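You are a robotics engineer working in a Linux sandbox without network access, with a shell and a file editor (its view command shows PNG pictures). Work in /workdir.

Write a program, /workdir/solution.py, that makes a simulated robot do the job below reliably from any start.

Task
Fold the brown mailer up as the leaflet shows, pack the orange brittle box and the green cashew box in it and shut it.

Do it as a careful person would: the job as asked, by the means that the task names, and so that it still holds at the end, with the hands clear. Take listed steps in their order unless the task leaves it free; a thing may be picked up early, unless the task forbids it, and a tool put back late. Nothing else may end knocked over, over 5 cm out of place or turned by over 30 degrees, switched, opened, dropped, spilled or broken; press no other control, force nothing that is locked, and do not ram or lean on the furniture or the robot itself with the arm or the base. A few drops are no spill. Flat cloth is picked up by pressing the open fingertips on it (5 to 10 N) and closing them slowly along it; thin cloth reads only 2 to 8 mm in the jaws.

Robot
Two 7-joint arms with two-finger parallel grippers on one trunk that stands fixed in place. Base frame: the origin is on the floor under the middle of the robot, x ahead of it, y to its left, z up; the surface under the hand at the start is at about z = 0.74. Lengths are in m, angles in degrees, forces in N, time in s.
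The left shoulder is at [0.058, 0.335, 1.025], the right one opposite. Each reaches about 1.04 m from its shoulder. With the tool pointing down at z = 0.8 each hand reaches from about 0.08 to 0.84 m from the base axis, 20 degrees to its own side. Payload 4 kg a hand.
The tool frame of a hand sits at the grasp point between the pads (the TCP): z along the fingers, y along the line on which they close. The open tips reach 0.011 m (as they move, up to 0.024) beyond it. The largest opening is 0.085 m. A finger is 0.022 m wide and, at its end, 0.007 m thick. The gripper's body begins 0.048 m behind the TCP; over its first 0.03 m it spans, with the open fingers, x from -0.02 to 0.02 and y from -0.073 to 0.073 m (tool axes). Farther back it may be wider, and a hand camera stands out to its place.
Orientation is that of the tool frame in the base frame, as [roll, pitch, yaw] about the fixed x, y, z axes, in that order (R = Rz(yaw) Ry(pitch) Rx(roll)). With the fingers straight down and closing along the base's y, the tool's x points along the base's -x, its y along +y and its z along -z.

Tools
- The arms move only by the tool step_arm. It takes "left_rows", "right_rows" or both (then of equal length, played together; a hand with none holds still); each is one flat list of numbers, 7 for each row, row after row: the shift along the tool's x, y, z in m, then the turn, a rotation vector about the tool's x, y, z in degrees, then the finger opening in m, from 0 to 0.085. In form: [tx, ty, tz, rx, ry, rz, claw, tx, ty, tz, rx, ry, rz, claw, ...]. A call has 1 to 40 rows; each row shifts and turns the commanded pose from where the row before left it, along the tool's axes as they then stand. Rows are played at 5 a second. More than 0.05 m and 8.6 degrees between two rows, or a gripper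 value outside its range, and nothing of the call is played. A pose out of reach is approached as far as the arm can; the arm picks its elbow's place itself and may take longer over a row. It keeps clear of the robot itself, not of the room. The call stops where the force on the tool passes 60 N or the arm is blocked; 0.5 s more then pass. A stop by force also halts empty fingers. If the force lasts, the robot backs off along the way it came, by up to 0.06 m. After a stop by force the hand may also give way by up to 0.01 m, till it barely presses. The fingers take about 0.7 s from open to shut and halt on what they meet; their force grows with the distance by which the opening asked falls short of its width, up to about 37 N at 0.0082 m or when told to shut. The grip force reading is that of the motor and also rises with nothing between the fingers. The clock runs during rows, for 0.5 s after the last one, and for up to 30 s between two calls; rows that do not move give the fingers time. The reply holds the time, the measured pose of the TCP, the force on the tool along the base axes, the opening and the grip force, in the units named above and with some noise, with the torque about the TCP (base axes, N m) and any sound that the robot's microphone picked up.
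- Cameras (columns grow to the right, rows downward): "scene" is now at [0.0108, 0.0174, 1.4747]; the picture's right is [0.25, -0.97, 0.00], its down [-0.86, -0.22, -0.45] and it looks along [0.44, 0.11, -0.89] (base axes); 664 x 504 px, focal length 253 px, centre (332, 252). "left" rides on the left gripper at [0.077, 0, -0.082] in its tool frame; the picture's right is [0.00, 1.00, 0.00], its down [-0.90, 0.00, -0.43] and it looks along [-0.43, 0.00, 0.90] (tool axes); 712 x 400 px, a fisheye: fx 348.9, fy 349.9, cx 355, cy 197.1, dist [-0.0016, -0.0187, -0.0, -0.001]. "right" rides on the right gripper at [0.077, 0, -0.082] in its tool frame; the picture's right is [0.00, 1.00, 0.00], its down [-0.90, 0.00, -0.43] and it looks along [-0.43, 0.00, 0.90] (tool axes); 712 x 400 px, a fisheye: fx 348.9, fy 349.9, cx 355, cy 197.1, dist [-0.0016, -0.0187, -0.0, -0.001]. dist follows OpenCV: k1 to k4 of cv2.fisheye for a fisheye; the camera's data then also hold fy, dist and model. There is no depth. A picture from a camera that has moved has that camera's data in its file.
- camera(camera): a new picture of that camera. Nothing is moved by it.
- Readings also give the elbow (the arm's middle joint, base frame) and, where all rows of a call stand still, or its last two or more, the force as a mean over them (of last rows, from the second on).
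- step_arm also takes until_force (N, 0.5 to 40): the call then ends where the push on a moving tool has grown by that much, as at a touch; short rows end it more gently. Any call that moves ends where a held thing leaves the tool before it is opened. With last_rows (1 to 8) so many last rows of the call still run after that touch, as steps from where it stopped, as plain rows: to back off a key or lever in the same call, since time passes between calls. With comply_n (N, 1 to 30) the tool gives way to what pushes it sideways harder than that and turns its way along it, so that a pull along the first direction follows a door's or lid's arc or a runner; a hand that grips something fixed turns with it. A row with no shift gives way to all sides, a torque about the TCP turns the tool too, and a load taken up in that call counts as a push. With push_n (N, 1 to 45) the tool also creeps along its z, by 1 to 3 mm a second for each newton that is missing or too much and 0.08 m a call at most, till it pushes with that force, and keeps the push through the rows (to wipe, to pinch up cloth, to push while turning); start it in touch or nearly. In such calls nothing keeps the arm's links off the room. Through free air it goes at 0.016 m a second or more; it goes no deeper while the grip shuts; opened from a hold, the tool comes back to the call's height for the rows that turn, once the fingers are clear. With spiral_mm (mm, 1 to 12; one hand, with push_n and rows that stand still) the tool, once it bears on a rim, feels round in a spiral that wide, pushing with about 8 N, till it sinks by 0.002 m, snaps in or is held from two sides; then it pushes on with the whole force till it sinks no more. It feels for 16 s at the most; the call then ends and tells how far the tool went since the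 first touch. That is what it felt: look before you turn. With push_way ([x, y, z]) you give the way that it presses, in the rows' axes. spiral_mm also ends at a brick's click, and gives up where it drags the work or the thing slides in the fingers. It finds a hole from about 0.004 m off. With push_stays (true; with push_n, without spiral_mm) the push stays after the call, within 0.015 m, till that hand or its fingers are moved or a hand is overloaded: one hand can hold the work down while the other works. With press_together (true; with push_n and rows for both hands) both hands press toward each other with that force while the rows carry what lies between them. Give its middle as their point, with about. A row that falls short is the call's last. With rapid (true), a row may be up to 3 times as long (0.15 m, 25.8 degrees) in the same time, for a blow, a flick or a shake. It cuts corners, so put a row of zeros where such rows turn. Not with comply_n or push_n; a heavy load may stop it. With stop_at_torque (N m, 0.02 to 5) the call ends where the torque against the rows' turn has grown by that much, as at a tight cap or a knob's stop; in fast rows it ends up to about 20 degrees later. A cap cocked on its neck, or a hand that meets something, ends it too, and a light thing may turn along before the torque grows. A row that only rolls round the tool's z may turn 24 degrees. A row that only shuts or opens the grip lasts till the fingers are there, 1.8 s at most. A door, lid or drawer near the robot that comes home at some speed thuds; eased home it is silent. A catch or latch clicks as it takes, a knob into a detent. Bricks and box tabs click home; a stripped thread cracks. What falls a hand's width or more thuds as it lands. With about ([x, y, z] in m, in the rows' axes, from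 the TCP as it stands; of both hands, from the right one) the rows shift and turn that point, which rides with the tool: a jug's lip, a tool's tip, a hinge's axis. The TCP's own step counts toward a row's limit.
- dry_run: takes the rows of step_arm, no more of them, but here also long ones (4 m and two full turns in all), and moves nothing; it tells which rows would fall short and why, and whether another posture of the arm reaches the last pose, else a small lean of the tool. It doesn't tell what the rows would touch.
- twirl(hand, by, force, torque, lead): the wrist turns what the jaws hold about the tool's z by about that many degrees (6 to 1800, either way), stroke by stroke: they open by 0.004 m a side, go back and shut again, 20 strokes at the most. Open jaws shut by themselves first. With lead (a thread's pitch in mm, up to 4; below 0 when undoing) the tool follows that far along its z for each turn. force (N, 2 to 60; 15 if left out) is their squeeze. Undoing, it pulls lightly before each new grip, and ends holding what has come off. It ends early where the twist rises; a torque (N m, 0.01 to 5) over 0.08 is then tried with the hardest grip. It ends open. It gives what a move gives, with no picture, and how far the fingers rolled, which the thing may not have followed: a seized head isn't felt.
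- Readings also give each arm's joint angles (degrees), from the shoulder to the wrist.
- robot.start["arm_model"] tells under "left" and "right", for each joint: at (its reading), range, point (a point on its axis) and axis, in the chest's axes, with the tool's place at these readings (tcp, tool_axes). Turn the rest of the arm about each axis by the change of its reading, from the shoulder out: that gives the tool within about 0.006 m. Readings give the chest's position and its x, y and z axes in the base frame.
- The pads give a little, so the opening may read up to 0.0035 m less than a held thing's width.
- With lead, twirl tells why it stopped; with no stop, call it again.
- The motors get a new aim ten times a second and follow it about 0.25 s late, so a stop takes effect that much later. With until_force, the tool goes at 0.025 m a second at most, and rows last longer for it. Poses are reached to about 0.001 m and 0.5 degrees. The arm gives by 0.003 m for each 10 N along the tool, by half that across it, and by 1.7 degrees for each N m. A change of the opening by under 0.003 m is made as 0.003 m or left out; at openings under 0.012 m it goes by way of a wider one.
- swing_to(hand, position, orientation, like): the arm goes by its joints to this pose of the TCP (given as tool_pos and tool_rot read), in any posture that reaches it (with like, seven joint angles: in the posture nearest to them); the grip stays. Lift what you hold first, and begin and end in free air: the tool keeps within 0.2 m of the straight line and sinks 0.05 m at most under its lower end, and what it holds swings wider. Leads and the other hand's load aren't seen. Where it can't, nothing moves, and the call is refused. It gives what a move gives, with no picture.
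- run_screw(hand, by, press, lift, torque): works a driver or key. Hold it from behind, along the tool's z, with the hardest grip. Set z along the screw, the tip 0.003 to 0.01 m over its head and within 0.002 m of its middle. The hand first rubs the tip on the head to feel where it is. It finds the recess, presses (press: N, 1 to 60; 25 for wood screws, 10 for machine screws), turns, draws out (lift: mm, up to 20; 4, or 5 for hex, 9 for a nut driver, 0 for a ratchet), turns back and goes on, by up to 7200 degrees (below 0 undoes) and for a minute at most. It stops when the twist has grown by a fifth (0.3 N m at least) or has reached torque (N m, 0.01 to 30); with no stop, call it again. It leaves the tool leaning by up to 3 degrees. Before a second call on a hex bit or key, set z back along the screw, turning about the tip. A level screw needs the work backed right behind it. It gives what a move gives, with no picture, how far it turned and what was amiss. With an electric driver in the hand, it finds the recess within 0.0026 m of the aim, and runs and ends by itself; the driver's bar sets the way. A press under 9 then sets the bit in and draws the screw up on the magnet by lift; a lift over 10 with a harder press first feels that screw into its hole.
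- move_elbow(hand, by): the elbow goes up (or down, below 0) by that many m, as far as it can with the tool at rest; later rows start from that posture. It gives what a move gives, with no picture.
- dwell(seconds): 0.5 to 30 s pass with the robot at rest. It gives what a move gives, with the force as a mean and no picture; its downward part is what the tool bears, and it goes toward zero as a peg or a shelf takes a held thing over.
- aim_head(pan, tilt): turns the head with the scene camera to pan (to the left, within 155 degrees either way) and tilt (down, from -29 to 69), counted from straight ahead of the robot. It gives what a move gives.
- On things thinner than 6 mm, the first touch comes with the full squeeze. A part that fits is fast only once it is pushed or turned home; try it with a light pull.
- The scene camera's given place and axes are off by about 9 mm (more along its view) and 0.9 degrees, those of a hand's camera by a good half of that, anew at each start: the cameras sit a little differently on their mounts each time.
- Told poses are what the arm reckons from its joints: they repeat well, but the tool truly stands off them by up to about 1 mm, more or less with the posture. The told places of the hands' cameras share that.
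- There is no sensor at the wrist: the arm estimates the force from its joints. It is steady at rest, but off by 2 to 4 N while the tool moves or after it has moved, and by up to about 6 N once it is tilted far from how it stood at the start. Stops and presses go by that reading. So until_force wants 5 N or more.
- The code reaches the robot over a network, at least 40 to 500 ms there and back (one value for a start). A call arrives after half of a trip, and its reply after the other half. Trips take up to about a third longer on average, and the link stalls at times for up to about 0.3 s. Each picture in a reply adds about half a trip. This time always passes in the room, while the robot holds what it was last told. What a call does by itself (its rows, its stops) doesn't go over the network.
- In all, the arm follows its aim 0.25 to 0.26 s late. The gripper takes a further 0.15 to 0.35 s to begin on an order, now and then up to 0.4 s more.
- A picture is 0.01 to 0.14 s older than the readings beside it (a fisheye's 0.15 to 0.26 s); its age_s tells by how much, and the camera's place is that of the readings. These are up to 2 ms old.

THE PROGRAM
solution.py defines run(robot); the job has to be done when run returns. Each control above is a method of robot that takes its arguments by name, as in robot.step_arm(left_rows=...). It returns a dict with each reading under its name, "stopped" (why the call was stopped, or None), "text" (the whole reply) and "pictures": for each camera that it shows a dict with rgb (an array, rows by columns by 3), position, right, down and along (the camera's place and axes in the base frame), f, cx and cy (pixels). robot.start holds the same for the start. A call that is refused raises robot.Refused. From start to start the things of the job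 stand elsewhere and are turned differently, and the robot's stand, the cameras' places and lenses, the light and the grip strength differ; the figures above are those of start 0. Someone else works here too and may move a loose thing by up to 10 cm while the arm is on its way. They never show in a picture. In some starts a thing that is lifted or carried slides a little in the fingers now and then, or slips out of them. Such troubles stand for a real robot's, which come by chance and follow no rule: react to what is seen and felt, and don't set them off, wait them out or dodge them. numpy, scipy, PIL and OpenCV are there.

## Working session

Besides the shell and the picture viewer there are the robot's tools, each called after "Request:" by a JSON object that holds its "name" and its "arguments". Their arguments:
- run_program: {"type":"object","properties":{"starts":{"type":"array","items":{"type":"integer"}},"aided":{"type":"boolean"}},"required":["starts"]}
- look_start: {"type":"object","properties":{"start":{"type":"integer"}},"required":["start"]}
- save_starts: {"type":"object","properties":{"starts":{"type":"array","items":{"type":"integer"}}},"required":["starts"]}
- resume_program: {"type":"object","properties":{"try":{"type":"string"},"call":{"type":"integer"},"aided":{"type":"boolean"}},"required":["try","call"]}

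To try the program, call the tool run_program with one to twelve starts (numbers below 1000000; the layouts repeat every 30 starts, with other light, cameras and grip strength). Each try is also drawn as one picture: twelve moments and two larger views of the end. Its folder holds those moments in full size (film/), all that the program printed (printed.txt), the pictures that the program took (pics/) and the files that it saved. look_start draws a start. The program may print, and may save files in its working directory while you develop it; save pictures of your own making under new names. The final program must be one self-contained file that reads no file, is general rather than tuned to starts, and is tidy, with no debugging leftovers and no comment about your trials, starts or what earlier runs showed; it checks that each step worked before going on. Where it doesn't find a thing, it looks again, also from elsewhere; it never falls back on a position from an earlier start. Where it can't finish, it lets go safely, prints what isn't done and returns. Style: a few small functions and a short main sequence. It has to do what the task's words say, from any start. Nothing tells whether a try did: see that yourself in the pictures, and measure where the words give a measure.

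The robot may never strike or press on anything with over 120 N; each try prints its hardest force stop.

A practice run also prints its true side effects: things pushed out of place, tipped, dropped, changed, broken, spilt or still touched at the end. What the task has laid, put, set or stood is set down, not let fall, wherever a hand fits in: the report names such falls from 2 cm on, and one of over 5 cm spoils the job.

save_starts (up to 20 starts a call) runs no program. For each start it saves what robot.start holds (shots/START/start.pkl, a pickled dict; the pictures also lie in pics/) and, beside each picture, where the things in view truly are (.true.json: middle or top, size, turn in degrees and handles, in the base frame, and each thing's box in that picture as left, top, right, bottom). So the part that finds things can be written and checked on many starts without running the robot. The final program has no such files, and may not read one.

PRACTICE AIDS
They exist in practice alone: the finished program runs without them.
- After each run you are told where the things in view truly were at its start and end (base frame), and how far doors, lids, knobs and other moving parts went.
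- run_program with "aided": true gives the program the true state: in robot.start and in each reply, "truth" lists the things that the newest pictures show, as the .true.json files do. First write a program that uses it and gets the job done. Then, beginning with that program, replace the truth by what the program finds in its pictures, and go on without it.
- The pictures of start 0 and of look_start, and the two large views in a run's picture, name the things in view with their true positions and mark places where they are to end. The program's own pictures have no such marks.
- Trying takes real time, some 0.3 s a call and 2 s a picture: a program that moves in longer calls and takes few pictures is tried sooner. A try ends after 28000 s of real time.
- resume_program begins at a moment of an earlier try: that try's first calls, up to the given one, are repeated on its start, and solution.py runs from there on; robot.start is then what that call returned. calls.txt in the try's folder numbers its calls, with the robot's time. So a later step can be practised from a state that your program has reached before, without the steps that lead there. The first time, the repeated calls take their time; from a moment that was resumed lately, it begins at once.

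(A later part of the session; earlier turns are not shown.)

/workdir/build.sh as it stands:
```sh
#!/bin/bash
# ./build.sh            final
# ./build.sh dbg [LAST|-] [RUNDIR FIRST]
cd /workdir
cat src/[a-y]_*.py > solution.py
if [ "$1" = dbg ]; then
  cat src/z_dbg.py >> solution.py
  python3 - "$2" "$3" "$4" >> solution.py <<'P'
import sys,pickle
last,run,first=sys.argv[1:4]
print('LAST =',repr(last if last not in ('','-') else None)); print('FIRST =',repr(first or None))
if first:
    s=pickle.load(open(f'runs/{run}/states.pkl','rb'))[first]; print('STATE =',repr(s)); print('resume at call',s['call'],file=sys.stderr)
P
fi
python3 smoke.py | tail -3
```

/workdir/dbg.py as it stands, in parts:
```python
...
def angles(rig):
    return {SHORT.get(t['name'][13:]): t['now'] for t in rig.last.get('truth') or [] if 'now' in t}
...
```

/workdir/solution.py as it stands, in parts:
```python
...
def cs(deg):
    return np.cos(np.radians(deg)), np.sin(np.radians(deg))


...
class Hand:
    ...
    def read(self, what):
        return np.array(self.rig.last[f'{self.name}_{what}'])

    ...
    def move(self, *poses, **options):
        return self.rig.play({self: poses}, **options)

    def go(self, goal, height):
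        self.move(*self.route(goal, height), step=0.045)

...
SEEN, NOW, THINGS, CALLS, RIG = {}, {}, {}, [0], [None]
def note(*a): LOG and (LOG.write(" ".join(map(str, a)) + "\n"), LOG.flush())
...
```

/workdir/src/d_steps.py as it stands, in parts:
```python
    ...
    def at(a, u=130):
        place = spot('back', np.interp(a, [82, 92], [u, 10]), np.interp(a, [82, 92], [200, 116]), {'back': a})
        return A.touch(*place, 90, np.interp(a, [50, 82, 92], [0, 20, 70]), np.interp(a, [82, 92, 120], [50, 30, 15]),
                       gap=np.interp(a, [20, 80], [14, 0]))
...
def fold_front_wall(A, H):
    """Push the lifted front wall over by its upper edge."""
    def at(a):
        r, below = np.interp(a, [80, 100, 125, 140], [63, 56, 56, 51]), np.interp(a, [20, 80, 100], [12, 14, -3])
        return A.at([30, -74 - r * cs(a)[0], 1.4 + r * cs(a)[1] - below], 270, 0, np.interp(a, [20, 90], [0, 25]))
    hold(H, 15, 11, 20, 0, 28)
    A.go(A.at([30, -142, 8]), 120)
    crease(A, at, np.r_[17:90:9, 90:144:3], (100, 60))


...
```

```bash
cd /workdir && ./sm 6 200
```

```text
##### /workdir/runs/062_start11: The mailer is folded, packed and shut.|
1 get_ready L-518,11,326 f1,-1,0 R-94,75,326 f1,-1,1 ELB0.46 | M-163,10 y-48.3
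!! PRINT The mailer is folded, packed and shut.
END {'B': 91, 'LID': 91, 'lbe': 90, 'rbe': 90, 'lw': 91, 'rw': 92, 'lo': 90, 'ro': 90, 'T': 89, 'F': 89, 'lt': 93, 'rt': 90, 'lfe': 90, 'ri': 89, 'li': 87, 'rfe': 90}
##### /workdir/runs/062_start12: failed: lid tucked in|The mailer is folded, packed and shut.|
165 lift_side L-255,-1,9 f0,-1,2 R18,0,2 f0,-6,23 ELB0.39 | M0,0 y0.2 li=15 lt=5
166 lift_side L-251,-1,51 f1,-1,2 R19,1,2 f1,-5,23 ELB0.39 | M3,0 y0.2 lfe=88 lo=21
!! FAILED lid tucked in
!! PRINT failed: lid tucked in
!! PRINT The mailer is folded, packed and shut.
END {'LID': 90, 'T': 89, 'rw': 92, 'B': 91, 'rbe': 90, 'lw': 91, 'li': 87, 'lbe': 90, 'lt': 92, 'ro': 90, 'rt': 90, 'lo': 90, 'lfe': 90, 'F': 90, 'ri': 89, 'rfe': 90}
##### /workdir/runs/062_start23: failed: front wall|The mailer is folded, packed and shut.|
!! FAILED front wall
!! PRINT failed: front wall
!! PRINT The mailer is folded, packed and shut.
END {'lo': 90, 'lbe': 90, 'lt': 91, 'li': 89, 'B': 91, 'lfe': 90, 'F': 89, 'lw': 92, 'LID': 91, 'rbe': 90, 'ro': 90, 'rfe': 90, 'T': 89, 'rw': 90, 'rt': 91, 'ri': 88}
##### /workdir/runs/062_start26: failed: left ears|failed: left ears+|failed: left ears++|failed: left ears+++|failed: left ears++++|Stopped: left ears failed five times. Not done: left ears, right side lifted, right side wall, left side lifted, left side wall, orange box, green box, tuck flap, right wing, left wing, lid tucked in, lid pressed home.|
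76 crease L-10,15,6 w6 f1,-0,4 R31,-44,50 f1,-1,2 STOP stopped in row 24 (left hand): the force on the tool passed its limit at 60 N (the readings are from after the stop); the commanded pose is now t
!! FAILED left ears
!! PRINT failed: left ears
!! FAILED left ears+
!! PRINT failed: left ears+
!! FAILED left ears++
!! PRINT failed: left ears++
!! FAILED left ears+++
!! PRINT failed: left ears+++
!! FAILED left ears++++
!! PRINT failed: left ears++++
!! PRINT Stopped: left ears failed five times. Not done: left ears, right side lifted, right side wall, left side lifted, left side wall, orange box, green box, tuck flap, right wing, left wing, lid t
END {'li': 0, 'lt': 1, 'ro': 0, 'rbe': 87, 'rt': 1, 'lo': 0, 'ri': 0, 'rfe': 86, 'B': 68, 'lfe': -2, 'F': 25, 'rw': 1, 'lbe': 89, 'lw': 0, 'LID': 0, 'T': 0}
##### /workdir/runs/062_start29: The mailer is folded, packed and shut.|
1 get_ready L-563,80,326 f0,-0,0 R-131,-1,326 f2,-1,-2 ELB0.40 | M-146,-9 y-30.5
165 lift_side L-255,0,10 f2,0,2 R19,1,2 f3,-3,26 ELB0.39 | M-1,1 y0.2 li=16 lt=5
166 lift_side L-251,0,51 f3,0,2 R20,2,2 f5,-2,29 ELB0.39 | M2,1 y-0.0 lfe=88 lo=21
!! PRINT The mailer is folded, packed and shut.
END {'B': 91, 'F': 89, 'ro': 90, 'rbe': 90, 'lo': 90, 'lbe': 90, 'rfe': 90, 'rt': 92, 'LID': 91, 'lfe': 90, 'lt': 93, 'li': 87, 'ri': 88, 'rw': 92, 'lw': 91, 'T': 89}
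##### /workdir/runs/062_start3: failed: front wall|failed: front wall+|failed: front wall++|failed: front wall+++|failed: front wall++++|Stopped: front wall failed five times. Not done: front wall, right ears, left ears, right side lifted, right side wall, left side lifted, left side wall, orange box, green box, tuck flap, right wing, left wing, lid tucked in, lid pressed home.|
!! FAILED front wall
!! PRINT failed: front wall
!! FAILED front wall+
!! PRINT failed: front wall+
!! FAILED front wall++
!! PRINT failed: front wall++
!! FAILED front wall+++
!! PRINT failed: front wall+++
!! FAILED front wall++++
!! PRINT failed: front wall++++
!! PRINT Stopped: front wall failed five times. Not done: front wall, right ears, left ears, right side lifted, right side wall, left side lifted, left side wall, orange box, green box, tuck flap, rig
END {'rbe': 4, 'ro': 0, 'rw': 1, 'rt': 1, 'ri': 0, 'B': 77, 'LID': 0, 'rfe': 12, 'T': 0, 'F': 17, 'li': 0, 'lt': 0, 'lbe': 0, 'lo': 0, 'lfe': 1, 'lw': 0}
```

```bash
cd /workdir && f(){ grep -vE "PRINT|park|let_go" | sed -E 's/STOP stopped in row ([0-9]+).*\|/STOP\1 |/' | cut -c1-170; }; awk '/^== front wall \(/,/^== front wall\+\+\+ /' runs/062_start3/log.txt | f | awk '!/fit brown/ || ++n%3==1'; echo; awk '/^== front wall \(/,/^== left ears\+ /' runs/062_start26/log.txt | f | awk '!/fit brown/ || ++n%3==1'; echo;  awk '/^== front wall \(/,/^== right ears/' runs/062_start23/log.txt | f | grep crease; for s in 11 12 29; do awk '/^== front wall \(/,/^== right ears/' runs/062_start$s/log.txt | f | grep -E "crease |hold"; done
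```

```text
== front wall (resume at call 72, t=145.9)
73 hold L-15,11,26 f-3,0,-2 R178,-38,137 f2,-0,-0 e16 | M-0,0 y0.1
74 hold L-12,14,3 f-9,-6,24 R178,-38,137 f2,-0,-1 e16 | M4,3 y0.0
75 fold_front_wall L-12,14,3 f-9,-6,24 R30,-143,9 f0,-0,-0 e16 | M4,3 y-0.2
76 crease L-12,14,3 f-9,-5,24 R30,-35,37 f2,1,-0 e16 | M4,3 y-0.2
77 crease.dwell L-12,14,3 f-8,-5,24 R30,-35,37 f2,1,-0 e16 | M4,3 y-0.2
78 crease L-11,15,3 f-8,-5,23 R30,-107,43 f1,-1,-1 e16 | M4,3 y-0.2
    fit brown [80, 81, 82] share 0.55 err -0,-1 y-0.1 B=78/77 rbe=3/4 F=84/16 0.3s
!! FAILED front wall
== front wall+ (resume at call 82, t=173.6)
83 hold L-15,12,25 f-3,0,-3 R174,-40,140 f-0,-1,0 e16 | M-1,2 y-0.0
84 hold L-13,13,3 f-11,-6,27 R174,-41,141 f0,-1,0 e16 | M1,3 y-0.1 B=77
85 fold_front_wall L-13,13,3 f-11,-6,27 R30,-143,8 f1,1,-2 e16 | M1,3 y-0.2
86 crease L-13,13,3 f-11,-5,27 R30,-35,37 f2,0,1 e16 | M2,3 y-0.2
87 crease.dwell L-12,13,3 f-10,-5,27 R30,-35,37 f2,0,1 e16 | M2,3 y-0.2
88 crease L-12,13,3 f-9,-5,26 R30,-107,43 f1,1,-2 e16 | M2,3 y-0.2
    fit brown [90, 91, 92] share 0.56 err -0,-0 y-0.0 B=78/77 rbe=3/4 F=84/16 0.3s
!! FAILED front wall+
== front wall++ (resume at call 92, t=201.4)
93 hold L-15,12,25 f-2,-1,-4 R172,-42,140 f1,1,1 e16 | M-1,1 y-0.1
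94 hold L-13,13,3 f-12,-7,24 R172,-42,141 f1,1,1 e15 | M1,2 y-0.1
95 fold_front_wall L-13,13,3 f-13,-8,26 R29,-143,9 f1,0,-1 e15 | M1,2 y-0.2
96 crease L-13,14,3 f-12,-7,25 R29,-36,37 f2,1,0 e15 | M1,3 y-0.2
97 crease.dwell L-12,14,3 f-11,-7,24 R30,-35,37 f3,1,0 e15 | M2,3 y-0.2
98 crease L-12,14,3 f-11,-7,25 R29,-106,43 f1,-1,1 e15 | M2,3 y-0.3
    fit brown [100, 101, 102] share 0.57 err -0,-0 y-0.0 B=77/77 rbe=3/4 F=84/17 0.3s
!! FAILED front wall++
== front wall+++ (resume at call 102, t=229.3)

== front wall (resume at call 72, t=149.1)
73 hold L-15,10,25 f1,0,0 R178,-38,138 f0,1,-0 e16 | M-3,-0 y-0.3
74 hold L-13,12,3 f-10,-6,29 R178,-39,138 f0,1,-1 e16 | M-1,1 y-0.2
75 fold_front_wall L-13,12,3 f-10,-5,28 R30,-142,5 f0,0,-1 e16 | M-1,1 y-0.4
76 crease L-10,15,6 w6 f1,-0,4 R31,-44,50 f1,-1,2 STOP24 | M0,11 y2.1 B=76 F=110 rfe=4
77 crease L-13,16,2 w2 f-7,-4,32 R30,-35,38 f3,-3,4 e16 | M1,16 y3.2 F=120
78 crease.dwell L-12,17,2 w2 f-7,-3,31 R30,-34,37 f3,-3,4 e16 | M1,16 y3.2
79 crease L-12,17,2 w2 f-6,-3,31 R29,-105,42 f-0,1,-0 e16 | M1,16 y2.8 F=70 rfe=11
    fit brown [81, 82, 83] share 0.87 err 2,1 y0.3 B=76/75 rbe=3/4 F=69/70 0.3s
== right ears (resume at call 83, t=177.4)
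84 hold L-21,2,22 f0,2,1 R172,-63,139 f0,1,-1 e10 | M-2,-1 y-0.2
85 hold L-20,2,3 f-4,-2,19 R172,-64,140 f-0,1,-2 e10 | M-1,0 y-0.3
86 fold_ear L-20,2,3 f-4,-2,19 R165,94,9 f4,1,-1 e10 | M-1,0 y-0.1
87 crease L-20,2,3 f-4,-2,19 R65,33,24 f3,0,-1 e10 | M-1,0 y-0.1 B=70 rbe=147
88 crease.dwell L-19,3,3 f-4,-2,19 R65,33,23 f3,1,-1 e10 | M0,0 y-0.1
89 crease L-19,3,3 f-3,-2,18 R126,26,25 f2,1,-0 e10 | M0,0 y-0.1 rbe=87
90 fold_ear L-19,3,3 f-3,-2,19 R140,21,26 f3,2,0 e10 | M0,0 y-0.1
91 fold_ear L-19,3,3 f-3,-2,18 R145,-90,10 f2,1,-0 e10 | M0,0 y-0.1
92 crease L-19,3,3 f-3,-2,18 R66,-31,24 f3,2,-0 e10 | M0,1 y-0.1 F=66 rfe=146
93 crease.dwell L-19,3,3 f-3,-1,18 R66,-31,24 f3,2,-0 e10 | M0,1 y-0.1
94 crease L-20,3,3 f-3,-1,18 R126,-26,25 f3,1,0 e10 | M0,1 y-0.1 rfe=87
95 fold_ear L-20,3,3 f-3,-2,18 R141,-20,26 f2,1,-1 e10 | M0,1 y-0.1
    fit brown [97, 98, 99] share 0.89 err 2,1 y0.3 B=71/70 rbe=88/87 F=66/66 rfe=88/87 0.3s
== left ears (resume at call 99, t=223.4)
100 hold L-200,-42,138 f-0,1,1 R19,0,24 f1,2,0 e23 | M-2,-1 y-0.3
101 hold L-200,-43,138 f-0,1,1 R20,2,3 f5,-4,26 e23 | M-2,-1 y-0.3
102 fold_ear L-167,93,8 f0,1,-1 R20,2,3 f5,-3,27 e30 | M-2,-1 y-0.3
103 crease L-67,34,21 f-0,1,1 R20,2,3 f5,-3,26 e20 | M-3,-1 y-0.3 B=73 lbe=150
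104 crease.dwell L-67,34,21 f-1,1,1 R20,2,3 f5,-3,26 e20 | M-3,0 y-0.3
105 crease L-128,26,23 f-1,1,0 R20,2,3 f5,-3,27 e31 | M-3,0 y-0.3 lbe=89
106 fold_ear L-142,21,24 f1,1,-2 R20,2,3 f5,-3,27 e32 | M-3,0 y-0.3
107 fold_ear L-147,-89,9 f-2,1,1 R22,5,3 f6,3,24 e12 | M3,6 y-3.4 F=4
108 crease L-67,-31,20 f-1,1,0 R22,5,3 f6,3,24 e21 | M3,6 y-3.4 F=25
109 crease.dwell L-67,-31,21 f-0,1,0 R22,5,3 f5,3,24 e21 | M2,6 y-3.4
110 crease L-128,-26,23 f2,2,1 R22,5,3 f5,3,24 e25 | M2,6 y-3.4
111 fold_ear L-142,-19,25 f-1,0,0 R22,5,3 f5,3,24 e26 | M2,6 y-3.4
    fit brown [113, 114, 115] share 0.66 err 1,1 y0.2 B=74/73 rbe=87/87 F=37/25 rfe=86/86 lbe=87/89 lfe=88/-2 0.4s
116 raise_elbow.move_elbow L-200,-60,137 f1,2,1 R170,-59,140 f1,1,-0 e23 | M-2,-0 y-0.3
!! FAILED left ears
== left ears+ (resume at call 116, t=275.3)

106 crease L-13,13,4 f-8,-6,30 R31,-35,37 f2,-0,1 e16 | M2,2 y-0.0 F=20
107 crease.dwell L-13,13,4 f-7,-6,30 R30,-35,37 f2,-0,1 e16 | M2,2 y-0.1
108 crease L-12,13,4 f-6,-6,29 R30,-107,43 f1,0,1 e16 | M2,2 y-0.1
116 crease L-12,16,4 f-6,-3,27 R30,-35,39 f2,-2,5 e16 | M3,5 y1.0 B=76 F=133 rfe=0
117 crease.dwell L-12,16,4 f-5,-3,26 R30,-35,39 f2,-1,4 e16 | M3,5 y0.9
118 crease L-12,16,4 f-5,-3,26 R31,-107,43 f1,1,1 e16 | M3,5 y0.9 F=79 rfe=10
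85 hold L-15,10,24 f-1,-1,1 R177,-39,138 f1,-1,1 e16 | M-0,-1 y0.3
86 hold L-13,12,3 f-9,-7,28 R176,-39,138 f0,-0,1 e16 | M3,2 y0.4
88 crease L-12,16,3 f-5,-2,26 R30,-36,36 f-2,-1,7 e16 | M5,6 y1.5 B=76 F=134 rfe=0
90 crease L-12,16,3 f-5,-2,26 R30,-107,40 f-1,-0,2 e16 | M5,6 y1.4 F=79 rfe=11
73 hold L-15,11,25 f-1,-2,1 R179,-24,138 f-1,-3,-0 e17 | M-0,-0 y0.2
74 hold L-13,12,4 f-9,-6,30 R178,-25,138 f-0,-3,0 e16 | M3,2 y0.3
76 crease L-11,16,4 f-5,-2,29 R31,-35,37 f0,-3,4 e16 | M4,6 y1.4 B=76 F=133 rfe=0
78 crease L-11,16,4 f-5,-2,28 R30,-106,41 f0,-1,-1 e16 | M4,6 y1.3 F=79 rfe=11
73 hold L-15,11,25 f1,0,2 R176,-46,137 f0,1,-2 e16 | M-2,0 y0.0
74 hold L-12,14,3 f-5,-4,26 R176,-47,137 f2,1,-0 e16 | M1,2 y0.1
76 crease L-11,17,3 f-3,-1,26 R31,-34,39 f-1,-3,2 e16 | M2,6 y1.2 B=76 F=132 rfe=0
78 crease L-11,17,3 f-2,-0,26 R30,-105,42 f-1,1,-2 e16 | M3,6 y1.2 F=78 rfe=10
```

```bash
cd /workdir && python3 - <<'E'
def sub(path, a, b):
    s = open(path).read(); assert s.count(a) == 1, (path, a, s.count(a)); open(path, 'w').write(s.replace(a, b))
d = 'src/d_steps.py'
sub(d, """        r, below = np.interp(a, [80, 100, 125, 140], [63, 56, 56, 51]), np.interp(a, [20, 80, 100], [12, 14, -3])
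        return A.at([30, -74 - r * cs(a)[0],""", """        r, below = np.interp(a, [80, 100, 125, 140], [63, 56, 56, 51]), np.interp(a, [20, 80, 100], [12, 14, -3])
        return A.at([30, np.interp(a, [50, 90], [-68, -71]) - r * cs(a)[0],""")
sub(d, "A.go(A.at([30, -142, 8]), 120)", "A.go(A.at([30, -142, 5]), 120)")
sub(d, "np.r_[17:90:9, 90:144:3]", "np.r_[14:90:8, 90:142:3]")
E
./build.sh dbg 'right ears' 062_start26 'front wall' && cat >> solution.py <<'E'
def crease(A, pose_at, angles, back):
    A.move(*[pose_at(a) for a in angles[:1]])
    A.move(*[pose_at(a) for a in angles[1:3]])
    A.move(*[pose_at(a) for a in angles[3:10]])
    for a in angles[10:]:
        A.move(pose_at(a)); note('      ', a, {k: round(NOW[k], 1) for k in ('F', 'rfe', 'lfe', 'ro', 'lo')}, THINGS['brown mailer']['tilt'])
    A.move(*map(pose_at, back))
E
```

```text
smoke ok 7resume at call 72
```

Request:
{"name": "resume_program", "arguments": {"try": "runs/062_start26", "call": 72, "aided": true}}

```text
start 26: the program ran to its end; ended at 178 s after 29 calls; force stops 0; side effects: none; picture: runs/063_start26/film.png
truly, at the start (base frame, m): brown mailer middle [0.496, -0.098, 0.741], turned -97.0 degrees; orange brittle box middle [0.403, 0.232, 0.749], turned -147.0 degrees; brown mailer inside top [0.5, -0.098, 0.743], turned -97.0 degrees; green cashew box middle [0.328, 0.078, 0.75], turned 74.0 degrees; brown mailer left inner wall middle [0.522, 0.105, 0.741], turned to 0.0 degrees (shut 90.0, open 0.0); leaflet middle [0.726, 0.272, 0.873], turned -90.0 degrees; brown mailer left wall top middle [0.518, 0.071, 0.741], turned to 0.0 degrees (shut 90.0, open 0.0); brown mailer right outer wall middle [0.479, -0.232, 0.741], turned to 0.0 degrees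 (shut 90.0, open 0.0); brown mailer right back ear middle [0.57, -0.236, 0.741], turned to 0.0 degrees (shut 90.0, open 0.0); brown mailer right wall top middle [0.474, -0.266, 0.741], turned to 0.0 degrees (shut 90.0, open 0.0); brown mailer left outer wall middle [0.513, 0.036, 0.741], turned to 0.0 degrees (shut 90.0, open 0.0); brown mailer right inner wall middle [0.47, -0.3, 0.741], turned to 0.0 degrees (shut 90.0, open 0.0); brown mailer right front ear middle [0.389, -0.212, 0.741], turned to -0.0 degrees (shut 90.0, open 0.0); brown mailer back wall middle [0.588, -0.11, 0.741], turned to -0.0 degrees (shut 90.0, open 0.0); brown mailer left front ear middle [0.421, 0.04, 0.741], turned to -0.0 degrees (shut 90.0, open 0.0); brown mailer front wall middle [0.404, -0.086, 0.741], turned to 0.0 degrees (shut 90.0, open 0.0)
truly, at the end (base frame, m): brown mailer middle [0.45, -0.232, 0.741], turned -89.0 degrees; orange brittle box middle [0.403, 0.232, 0.749], turned -147.0 degrees; brown mailer inside top [0.454, -0.232, 0.743], turned -89.0 degrees; green cashew box middle [0.328, 0.078, 0.75], turned 74.0 degrees; brown mailer right front ear middle [0.388, -0.36, 0.772], turned to 8.4 degrees (shut 90.0, open 0.0); brown mailer right lid wing middle [0.539, -0.345, 0.863], turned to 1.2 degrees (shut 90.0, open 0.0); brown mailer left front ear middle [0.379, -0.105, 0.771], turned to -0.8 degrees (shut 90.0, open 0.0); brown mailer left lid wing middle [0.536, -0.115, 0.863], turned to 0.1 degrees (shut 90.0, open 0.0); brown mailer right wall top middle [0.453, -0.401, 0.742], turned to 1.1 degrees (shut 90.0, open 0.0); brown mailer right inner wall middle [0.454, -0.436, 0.742], turned to 0.1 degrees (shut 90.0, open 0.0); brown mailer left inner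 wall middle [0.446, -0.027, 0.742], turned to -0.0 degrees (shut 90.0, open 0.0); brown mailer left wall top middle [0.447, -0.062, 0.742], turned to 0.4 degrees (shut 90.0, open 0.0); brown mailer right outer wall middle [0.452, -0.367, 0.742], turned to 0.0 degrees (shut 90.0, open 0.0); brown mailer left outer wall middle [0.448, -0.097, 0.742], turned to 0.0 degrees (shut 90.0, open 0.0); brown mailer right back ear middle [0.518, -0.358, 0.771], turned to 4.1 degrees (shut 90.0, open 0.0); brown mailer left back ear middle [0.516, -0.103, 0.771], turned to -0.7 degrees (shut 90.0, open 0.0)
truly, parts that move: brown mailer left inner wall turns from 90 (shut) to 0 (open) degrees: 0 at the start, 0 to 0 on the way, -0 at the end; brown mailer left wall top turns from 90 (shut) to 0 (open) degrees: 0 at the start, 0 to 0.5 on the way, 0.4 at the end; brown mailer right outer wall turns from 90 (shut) to 0 (open) degrees: 0 at the start, -2.7 to 0.2 on the way, 0 at the end; brown mailer right back ear turns from 90 (shut) to 0 (open) degrees: 0 at the start, -6.6 to 62 on the way, 4.1 at the end; brown mailer right wall top turns from 90 (shut) to 0 (open) degrees: 0 at the start, -0.1 to 2.4 on the way, 1.1 at the end; brown mailer left outer wall turns from 90 (shut) to 0 (open) degrees: 0 at the start, 0 to 0.8 on the way, 0 at the end; brown mailer right inner wall turns from 90 (shut) to 0 (open) degrees: 0 at the start, 0 to 0.2 on the way, 0.1 at the end; brown mailer right front ear turns from 90 (shut) to 0 (open) degrees: -0 at the start, -3.6 to 59.6 on the way, 8.4 at the end
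```

```bash
cd /workdir && ./lg 1 | grep -vE "fit brown|PRINT|park|let_go" | sed -E "s/STOP stopped in row ([0-9]+).*\|/STOP\1 |/; s/'//g" | cut -c1-110 | paste -sd' \n' | sed 's/  */ /g' | cut -c1-200
```

```text
== front wall (resume at call 72, t=149.6) 73 hold L-15,10,26 f1,1,1 R178,-38,138 f0,1,-1 e16 | M-3,-0 y-0.3 B=79 F=16 rbe=4 rfe=11
74 hold L-13,12,3 f-7,-5,28 R178,-39,138 f0,1,-1 e16 | M-1,1 y-0.3 75 fold_front_wall L-13,12,3 f-7,-5,28 R30,-143,2 f1,0,-0 e16 | M-1,1 y-0.4
76 crease L-13,12,3 f-7,-4,29 R31,-131,2 f-0,-3,0 e16 | M-1,2 y-0.3 77 crease L-12,12,3 f-6,-4,28 R31,-124,18 f0,-4,-1 e16 | M-0,1 y-0.3 F=31
78 crease L-11,14,3 f-5,-3,26 R31,-77,50 f1,-3,-2 e16 | M1,3 y0.6 F=83 79 crease L-11,14,3 f-5,-3,26 R31,-73,52 f1,-3,-2 e16 | M1,3 y0.6 F=87
 90 {F: 86.9, rfe: 11.0, lfe: 1.1, ro: 0.2, lo: 0.1} 0 80 crease L-11,14,3 f-5,-2,26 R31,-70,54 f2,-3,-2 e16 | M1,3 y0.6 F=90
 93 {F: 89.8, rfe: 11.0, lfe: 1.1, ro: 0.2, lo: 0.1} 0 81 crease L-11,14,3 f-5,-2,26 R30,-68,55 f1,-3,-2 e16 | M1,3 y0.6 F=92
 96 {F: 92.5, rfe: 11.0, lfe: 1.1, ro: 0.1, lo: 0.1} 0 82 crease L-11,14,3 f-5,-2,26 R31,-65,56 f1,-4,-1 e16 | M1,3 y0.6 F=95
 99 {F: 95.1, rfe: 11.0, lfe: 1.1, ro: 0.1, lo: 0.1} 0 83 crease L-11,14,3 f-5,-2,26 R31,-61,56 f2,-3,-2 e16 | M1,3 y0.6 F=99
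 102 {F: 99.0, rfe: 11.0, lfe: 1.1, ro: 0.1, lo: 0.1} 0 84 crease L-11,14,3 f-4,-2,26 R31,-60,56 f1,-5,-1 e16 | M1,3 y0.6
 105 {F: 100.8, rfe: 10.9, lfe: 1.1, ro: -0.1, lo: 0.1} 0 85 crease L-11,14,3 f-5,-2,26 R31,-57,56 f1,-5,2 e16 | M1,3 y0.6 F=104
 108 {F: 103.5, rfe: 10.6, lfe: 1.1, ro: -0.6, lo: 0.2} 0 86 crease L-11,14,3 f-5,-2,27 R31,-53,55 f2,-4,3 e16 | M1,3 y0.6 F=107
 111 {F: 107.2, rfe: 10.2, lfe: 1.1, ro: -1.4, lo: 0.5} 0 87 crease L-11,14,4 f-5,-3,27 R30,-50,55 f2,-5,4 e16 | M1,3 y0.5 F=110
 114 {F: 110.5, rfe: 9.6, lfe: 1.1, ro: -1.9, lo: 0.7} 0 88 crease L-11,14,4 f-5,-2,27 R30,-48,54 f1,-5,5 e16 | M1,3 y0.6 F=114
 117 {F: 113.7, rfe: 9.0, lfe: 1.1, ro: -2.4, lo: 0.8} 1 89 crease L-11,14,4 f-5,-3,27 R30,-44,52 f2,-4,5 e16 | M1,3 y0.6 F=117 rfe=8 ro=-3
 120 {F: 117.2, rfe: 8.3, lfe: 0.9, ro: -2.7, lo: 0.7} 1 90 crease L-11,14,3 f-4,-1,26 R31,-41,50 f2,-1,3 e16 | M1,3 y0.6 F=121 rfe=2 ro=-0
 123 {F: 120.8, rfe: 1.7, lfe: 0.7, ro: -0.0, lo: 0.5} 0 91 crease L-11,14,3 f-4,-1,26 R30,-39,48 f1,-2,3 e16 | M1,3 y0.6 F=124
 126 {F: 124.0, rfe: 1.2, lfe: 0.6, ro: -0.0, lo: 0.3} 0 92 crease L-11,14,3 f-4,-1,26 R31,-36,46 f1,-0,4 e16 | M1,3 y0.6 F=128
 129 {F: 127.6, rfe: 0.7, lfe: 0.5, ro: -0.0, lo: 0.1} 0 93 crease L-11,14,3 f-4,-1,26 R31,-35,44 f1,0,3 e16 | M1,3 y0.6 F=130
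 132 {F: 130.4, rfe: 0.4, lfe: 0.3, ro: -0.0, lo: 0.0} 0 94 crease L-11,14,3 f-4,-1,26 R31,-34,41 f2,-0,4 e16 | M1,3 y0.6 F=133
 135 {F: 133.0, rfe: 0.1, lfe: 0.1, ro: -0.0, lo: 0.0} 0 95 crease L-11,14,3 f-4,-1,26 R31,-33,39 f2,-1,6 e16 | M1,3 y0.6
 138 {F: 135.1, rfe: -0.7, lfe: -1.2, ro: 0.0, lo: 0.0} 0 96 crease L-11,14,3 f-4,-1,26 R31,-31,38 f2,-1,8 e16 | M1,3 y0.6 F=137 lfe=-4 rfe=-4
 141 {F: 137.0, rfe: -3.6, lfe: -4.1, ro: 0.0, lo: 0.0} 0 97 crease L-11,14,3 f-4,-2,26 R30,-100,40 f1,2,-0 e16 | M1,3 y0.6 F=76 lfe=-1 rfe=8
END {rw: 1, lw: 0, ri: 0, rt: 1, rfe: 8, li: 0, lt: 0, ro: 0, rbe: 4, lfe: -1, lo: 0, lbe: -1, B: 78, LID: 0, 
```

```bash
cd /workdir; f(){ grep -vE "PRINT|park|let_go" | sed -E 's/STOP stopped in row ([0-9]+).*\|/STOP\1 |/; s/B=.*lt=[0-9/]+//' | cut -c1-150; }; awk '/^== lid tucked in \(/,/^END/' runs/062_start12/log.txt | f | grep -v "^END"; grep -h -A3 "raise_elbow" runs/062_start11/log.txt | grep -E "lean_in|lift_side|roll_side" | sed -E 's/ f[-0-9,]+//g; s/\|.*//' | head -12;  grep -hE "lean_in" runs/062_start11/log.txt | sed -E 's/ f[-0-9,]+//g; s/\|.*//' | tail -6
```

```text
== lid tucked in (resume at call 277, t=733.0)
278 shut_lid L-141,-1,80 f-1,-1,3 R187,-26,141 f1,-1,-1 e-2 | M1,1 y0.4
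279 shut_lid L-106,-0,62 f-3,-3,20 R187,-26,142 f1,-1,-1 e-3 | M2,1 y0.2
280 shut_lid L-107,0,62 f-3,-3,20 R-40,30,147 w85 f-0,-1,1 e-3 | M2,1 y0.2
281 shut_lid L-107,1,62 f-4,-3,19 R-40,-39,122 w85 f0,0,1 e-3 | M2,1 y0.1 B=91 LID=44
282 shut_lid L-108,1,61 f-4,-3,19 R-41,-16,110 w53 f-1,-3,3 e-3 | M2,1 y0.2 LID=47 T=110
283 shut_lid L-108,1,62 f-4,-2,20 R-39,-23,83 w54 f1,-0,3 e-3 | M2,1 y0.2 LID=64 T=113
284 shut_lid L-108,1,61 f-3,-2,19 R-40,-37,79 w84 f0,4,4 e-3 | M2,1 y0.2 T=83
285 shut_lid L-108,1,61 f-3,-2,19 R-41,-43,54 w84 f3,-1,9 e-3 | M2,1 y0.1 LID=85 T=62
286 shut_lid L-108,1,61 f-4,-2,19 R-0,-48,113 w7 f-2,-0,-1 e-3 | M2,1 y0.1 LID=64
287 shut_lid L-186,-51,140 f-0,-0,0 R-0,-48,113 f-1,-0,-0 e-2 | M2,1 y0.1
    fit brown [289, 290, 291] share 0.86 err -0,-1 y-0.2  T=87/63 rw=93/92 lw=91/91 LID=89/46 0.5s
    fit brown [289, 290, 291] share 0.97 err -0,-1 y-0.3  T=70/63 rw=93/92 lw=90/91 LID=45/46 0.5s
    fit brown [289, 290, 291] share 0.53 err -0,-1 y-0.2  T=74/63 rw=93/92 lw=91/91 LID=-3/46 0.5s
!! FAILED lid tucked in
== lid tucked in+ (resume at call 291, t=778.4)
292 shut_lid L-141,-1,81 f-2,-1,2 R185,-26,141 f0,-2,-2 e1 | M0,1 y0.3
293 shut_lid L-106,-0,63 f-4,-3,19 R185,-27,141 f1,-1,-2 e-1 | M1,1 y0.3
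294 shut_lid L-106,-0,63 f-3,-3,19 R-41,-30,131 w85 f0,-1,1 e-1 | M1,1 y0.2
295 shut_lid L-106,0,63 f-4,-3,20 R-41,-38,121 w85 f1,-1,1 e-1 | M1,1 y0.2 T=66
296 shut_lid L-107,0,62 f-4,-2,19 R-41,-14,110 w55 f-1,-2,1 e-1 | M1,1 y0.2 LID=48 T=108
297 shut_lid L-107,1,62 f-4,-2,19 R-40,-24,84 w55 f1,-2,2 e-1 | M1,1 y0.2 LID=66
298 shut_lid L-107,1,62 f-4,-2,19 R-41,-38,78 w85 f1,-1,-0 e-1 | M1,1 y0.2 T=103 ri=89
299 shut_lid L-107,1,62 f-4,-2,19 R-41,-43,53 w85 f1,1,4 e-1 | M1,1 y0.2 LID=87 T=92
300 shut_lid L-107,1,62 f-4,-2,19 R-1,-48,113 f-1,-1,0 e-1 | M1,1 y0.2
301 shut_lid L-186,-51,141 f0,0,1 R-1,-48,113 f-1,-1,-1 e0 | M1,1 y0.2
    fit brown [303, 304, 305] share 0.99 err -0,0 y-0.4  T=86/92 rw=93/92 lw=90/91 LID=90/88 0.5s
    fit brown [303, 304, 305] share 0.99 err 0,0 y-0.4  T=89/92 rw=93/92 lw=90/91 LID=84/88 0.5s
    fit brown [303, 304, 305] share 0.84 err -0,0 y-0.4  T=69/92 rw=93/92 lw=90/91 LID=45/88 0.5s
== lid pressed home (resume at call 305, t=824.4)
306 press_lid L-186,-31,141 f-0,-1,1 R-0,-48,88 f1,-2,1 e17 | M0,-0 y0.4
307 press_lid L-186,-31,141 f-0,-1,1 R0,-47,63 f-2,-1,2 e17 | M0,-0 y0.4 LID=90 T=89
308 press_lid.dwell L-186,-31,141 f-0,-1,1 R0,-47,63 f-2,-1,1 e17 | M0,-0 y0.4
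309 press_lid L-186,-31,141 f-0,-1,1 R-1,-47,69 f-1,-1,-1 e17 | M0,-0 y0.4
    fit brown [311, 312, 313] share 1.00 err -0,0 y-0.4  T=85/89 rw=93/92 lw=90/91 LID=91/90 0.6s
    fit brown [311, 312, 313] share 1.00 err -0,0 y-0.4  T=85/89 rw=93/92 lw=90/91 LID=91/90 0.5s
    fit brown [311, 312, 313] share 1.00 err -0,0 y-0.4  T=85/89 rw=93/92 lw=90/91 LID=91/90 0.5s
189 lean_in L-233,-8,132 R100,-1,44 w10 e29 
191 lean_in L-255,0,131 R100,-0,44 w10 e35 
193 roll_side L-256,1,8 R100,-0,44 w10 ELB0.38 
194 roll_side L-126,0,113 w76 R100,-0,44 w10 e15 
195 roll_side L-103,1,36 w76 R100,-0,43 w10 e11 
277 lean_in L-183,16,128 R-5,-62,33 w3 e32 
279 lean_in L-186,39,124 R-5,-62,32 w3 e34 
259 lean_in L5,-61,34 w3 R188,-3,132 e-1 
260 lean_in L5,-61,34 w3 R186,17,128 e-1 
261 lean_in L5,-61,34 w3 R185,39,124 e-1 
275 lean_in L-180,-5,132 R-5,-62,33 w3 e29 
277 lean_in L-183,16,128 R-5,-62,33 w3 e32 
279 lean_in L-186,39,124 R-5,-62,32 w3 e34 
```

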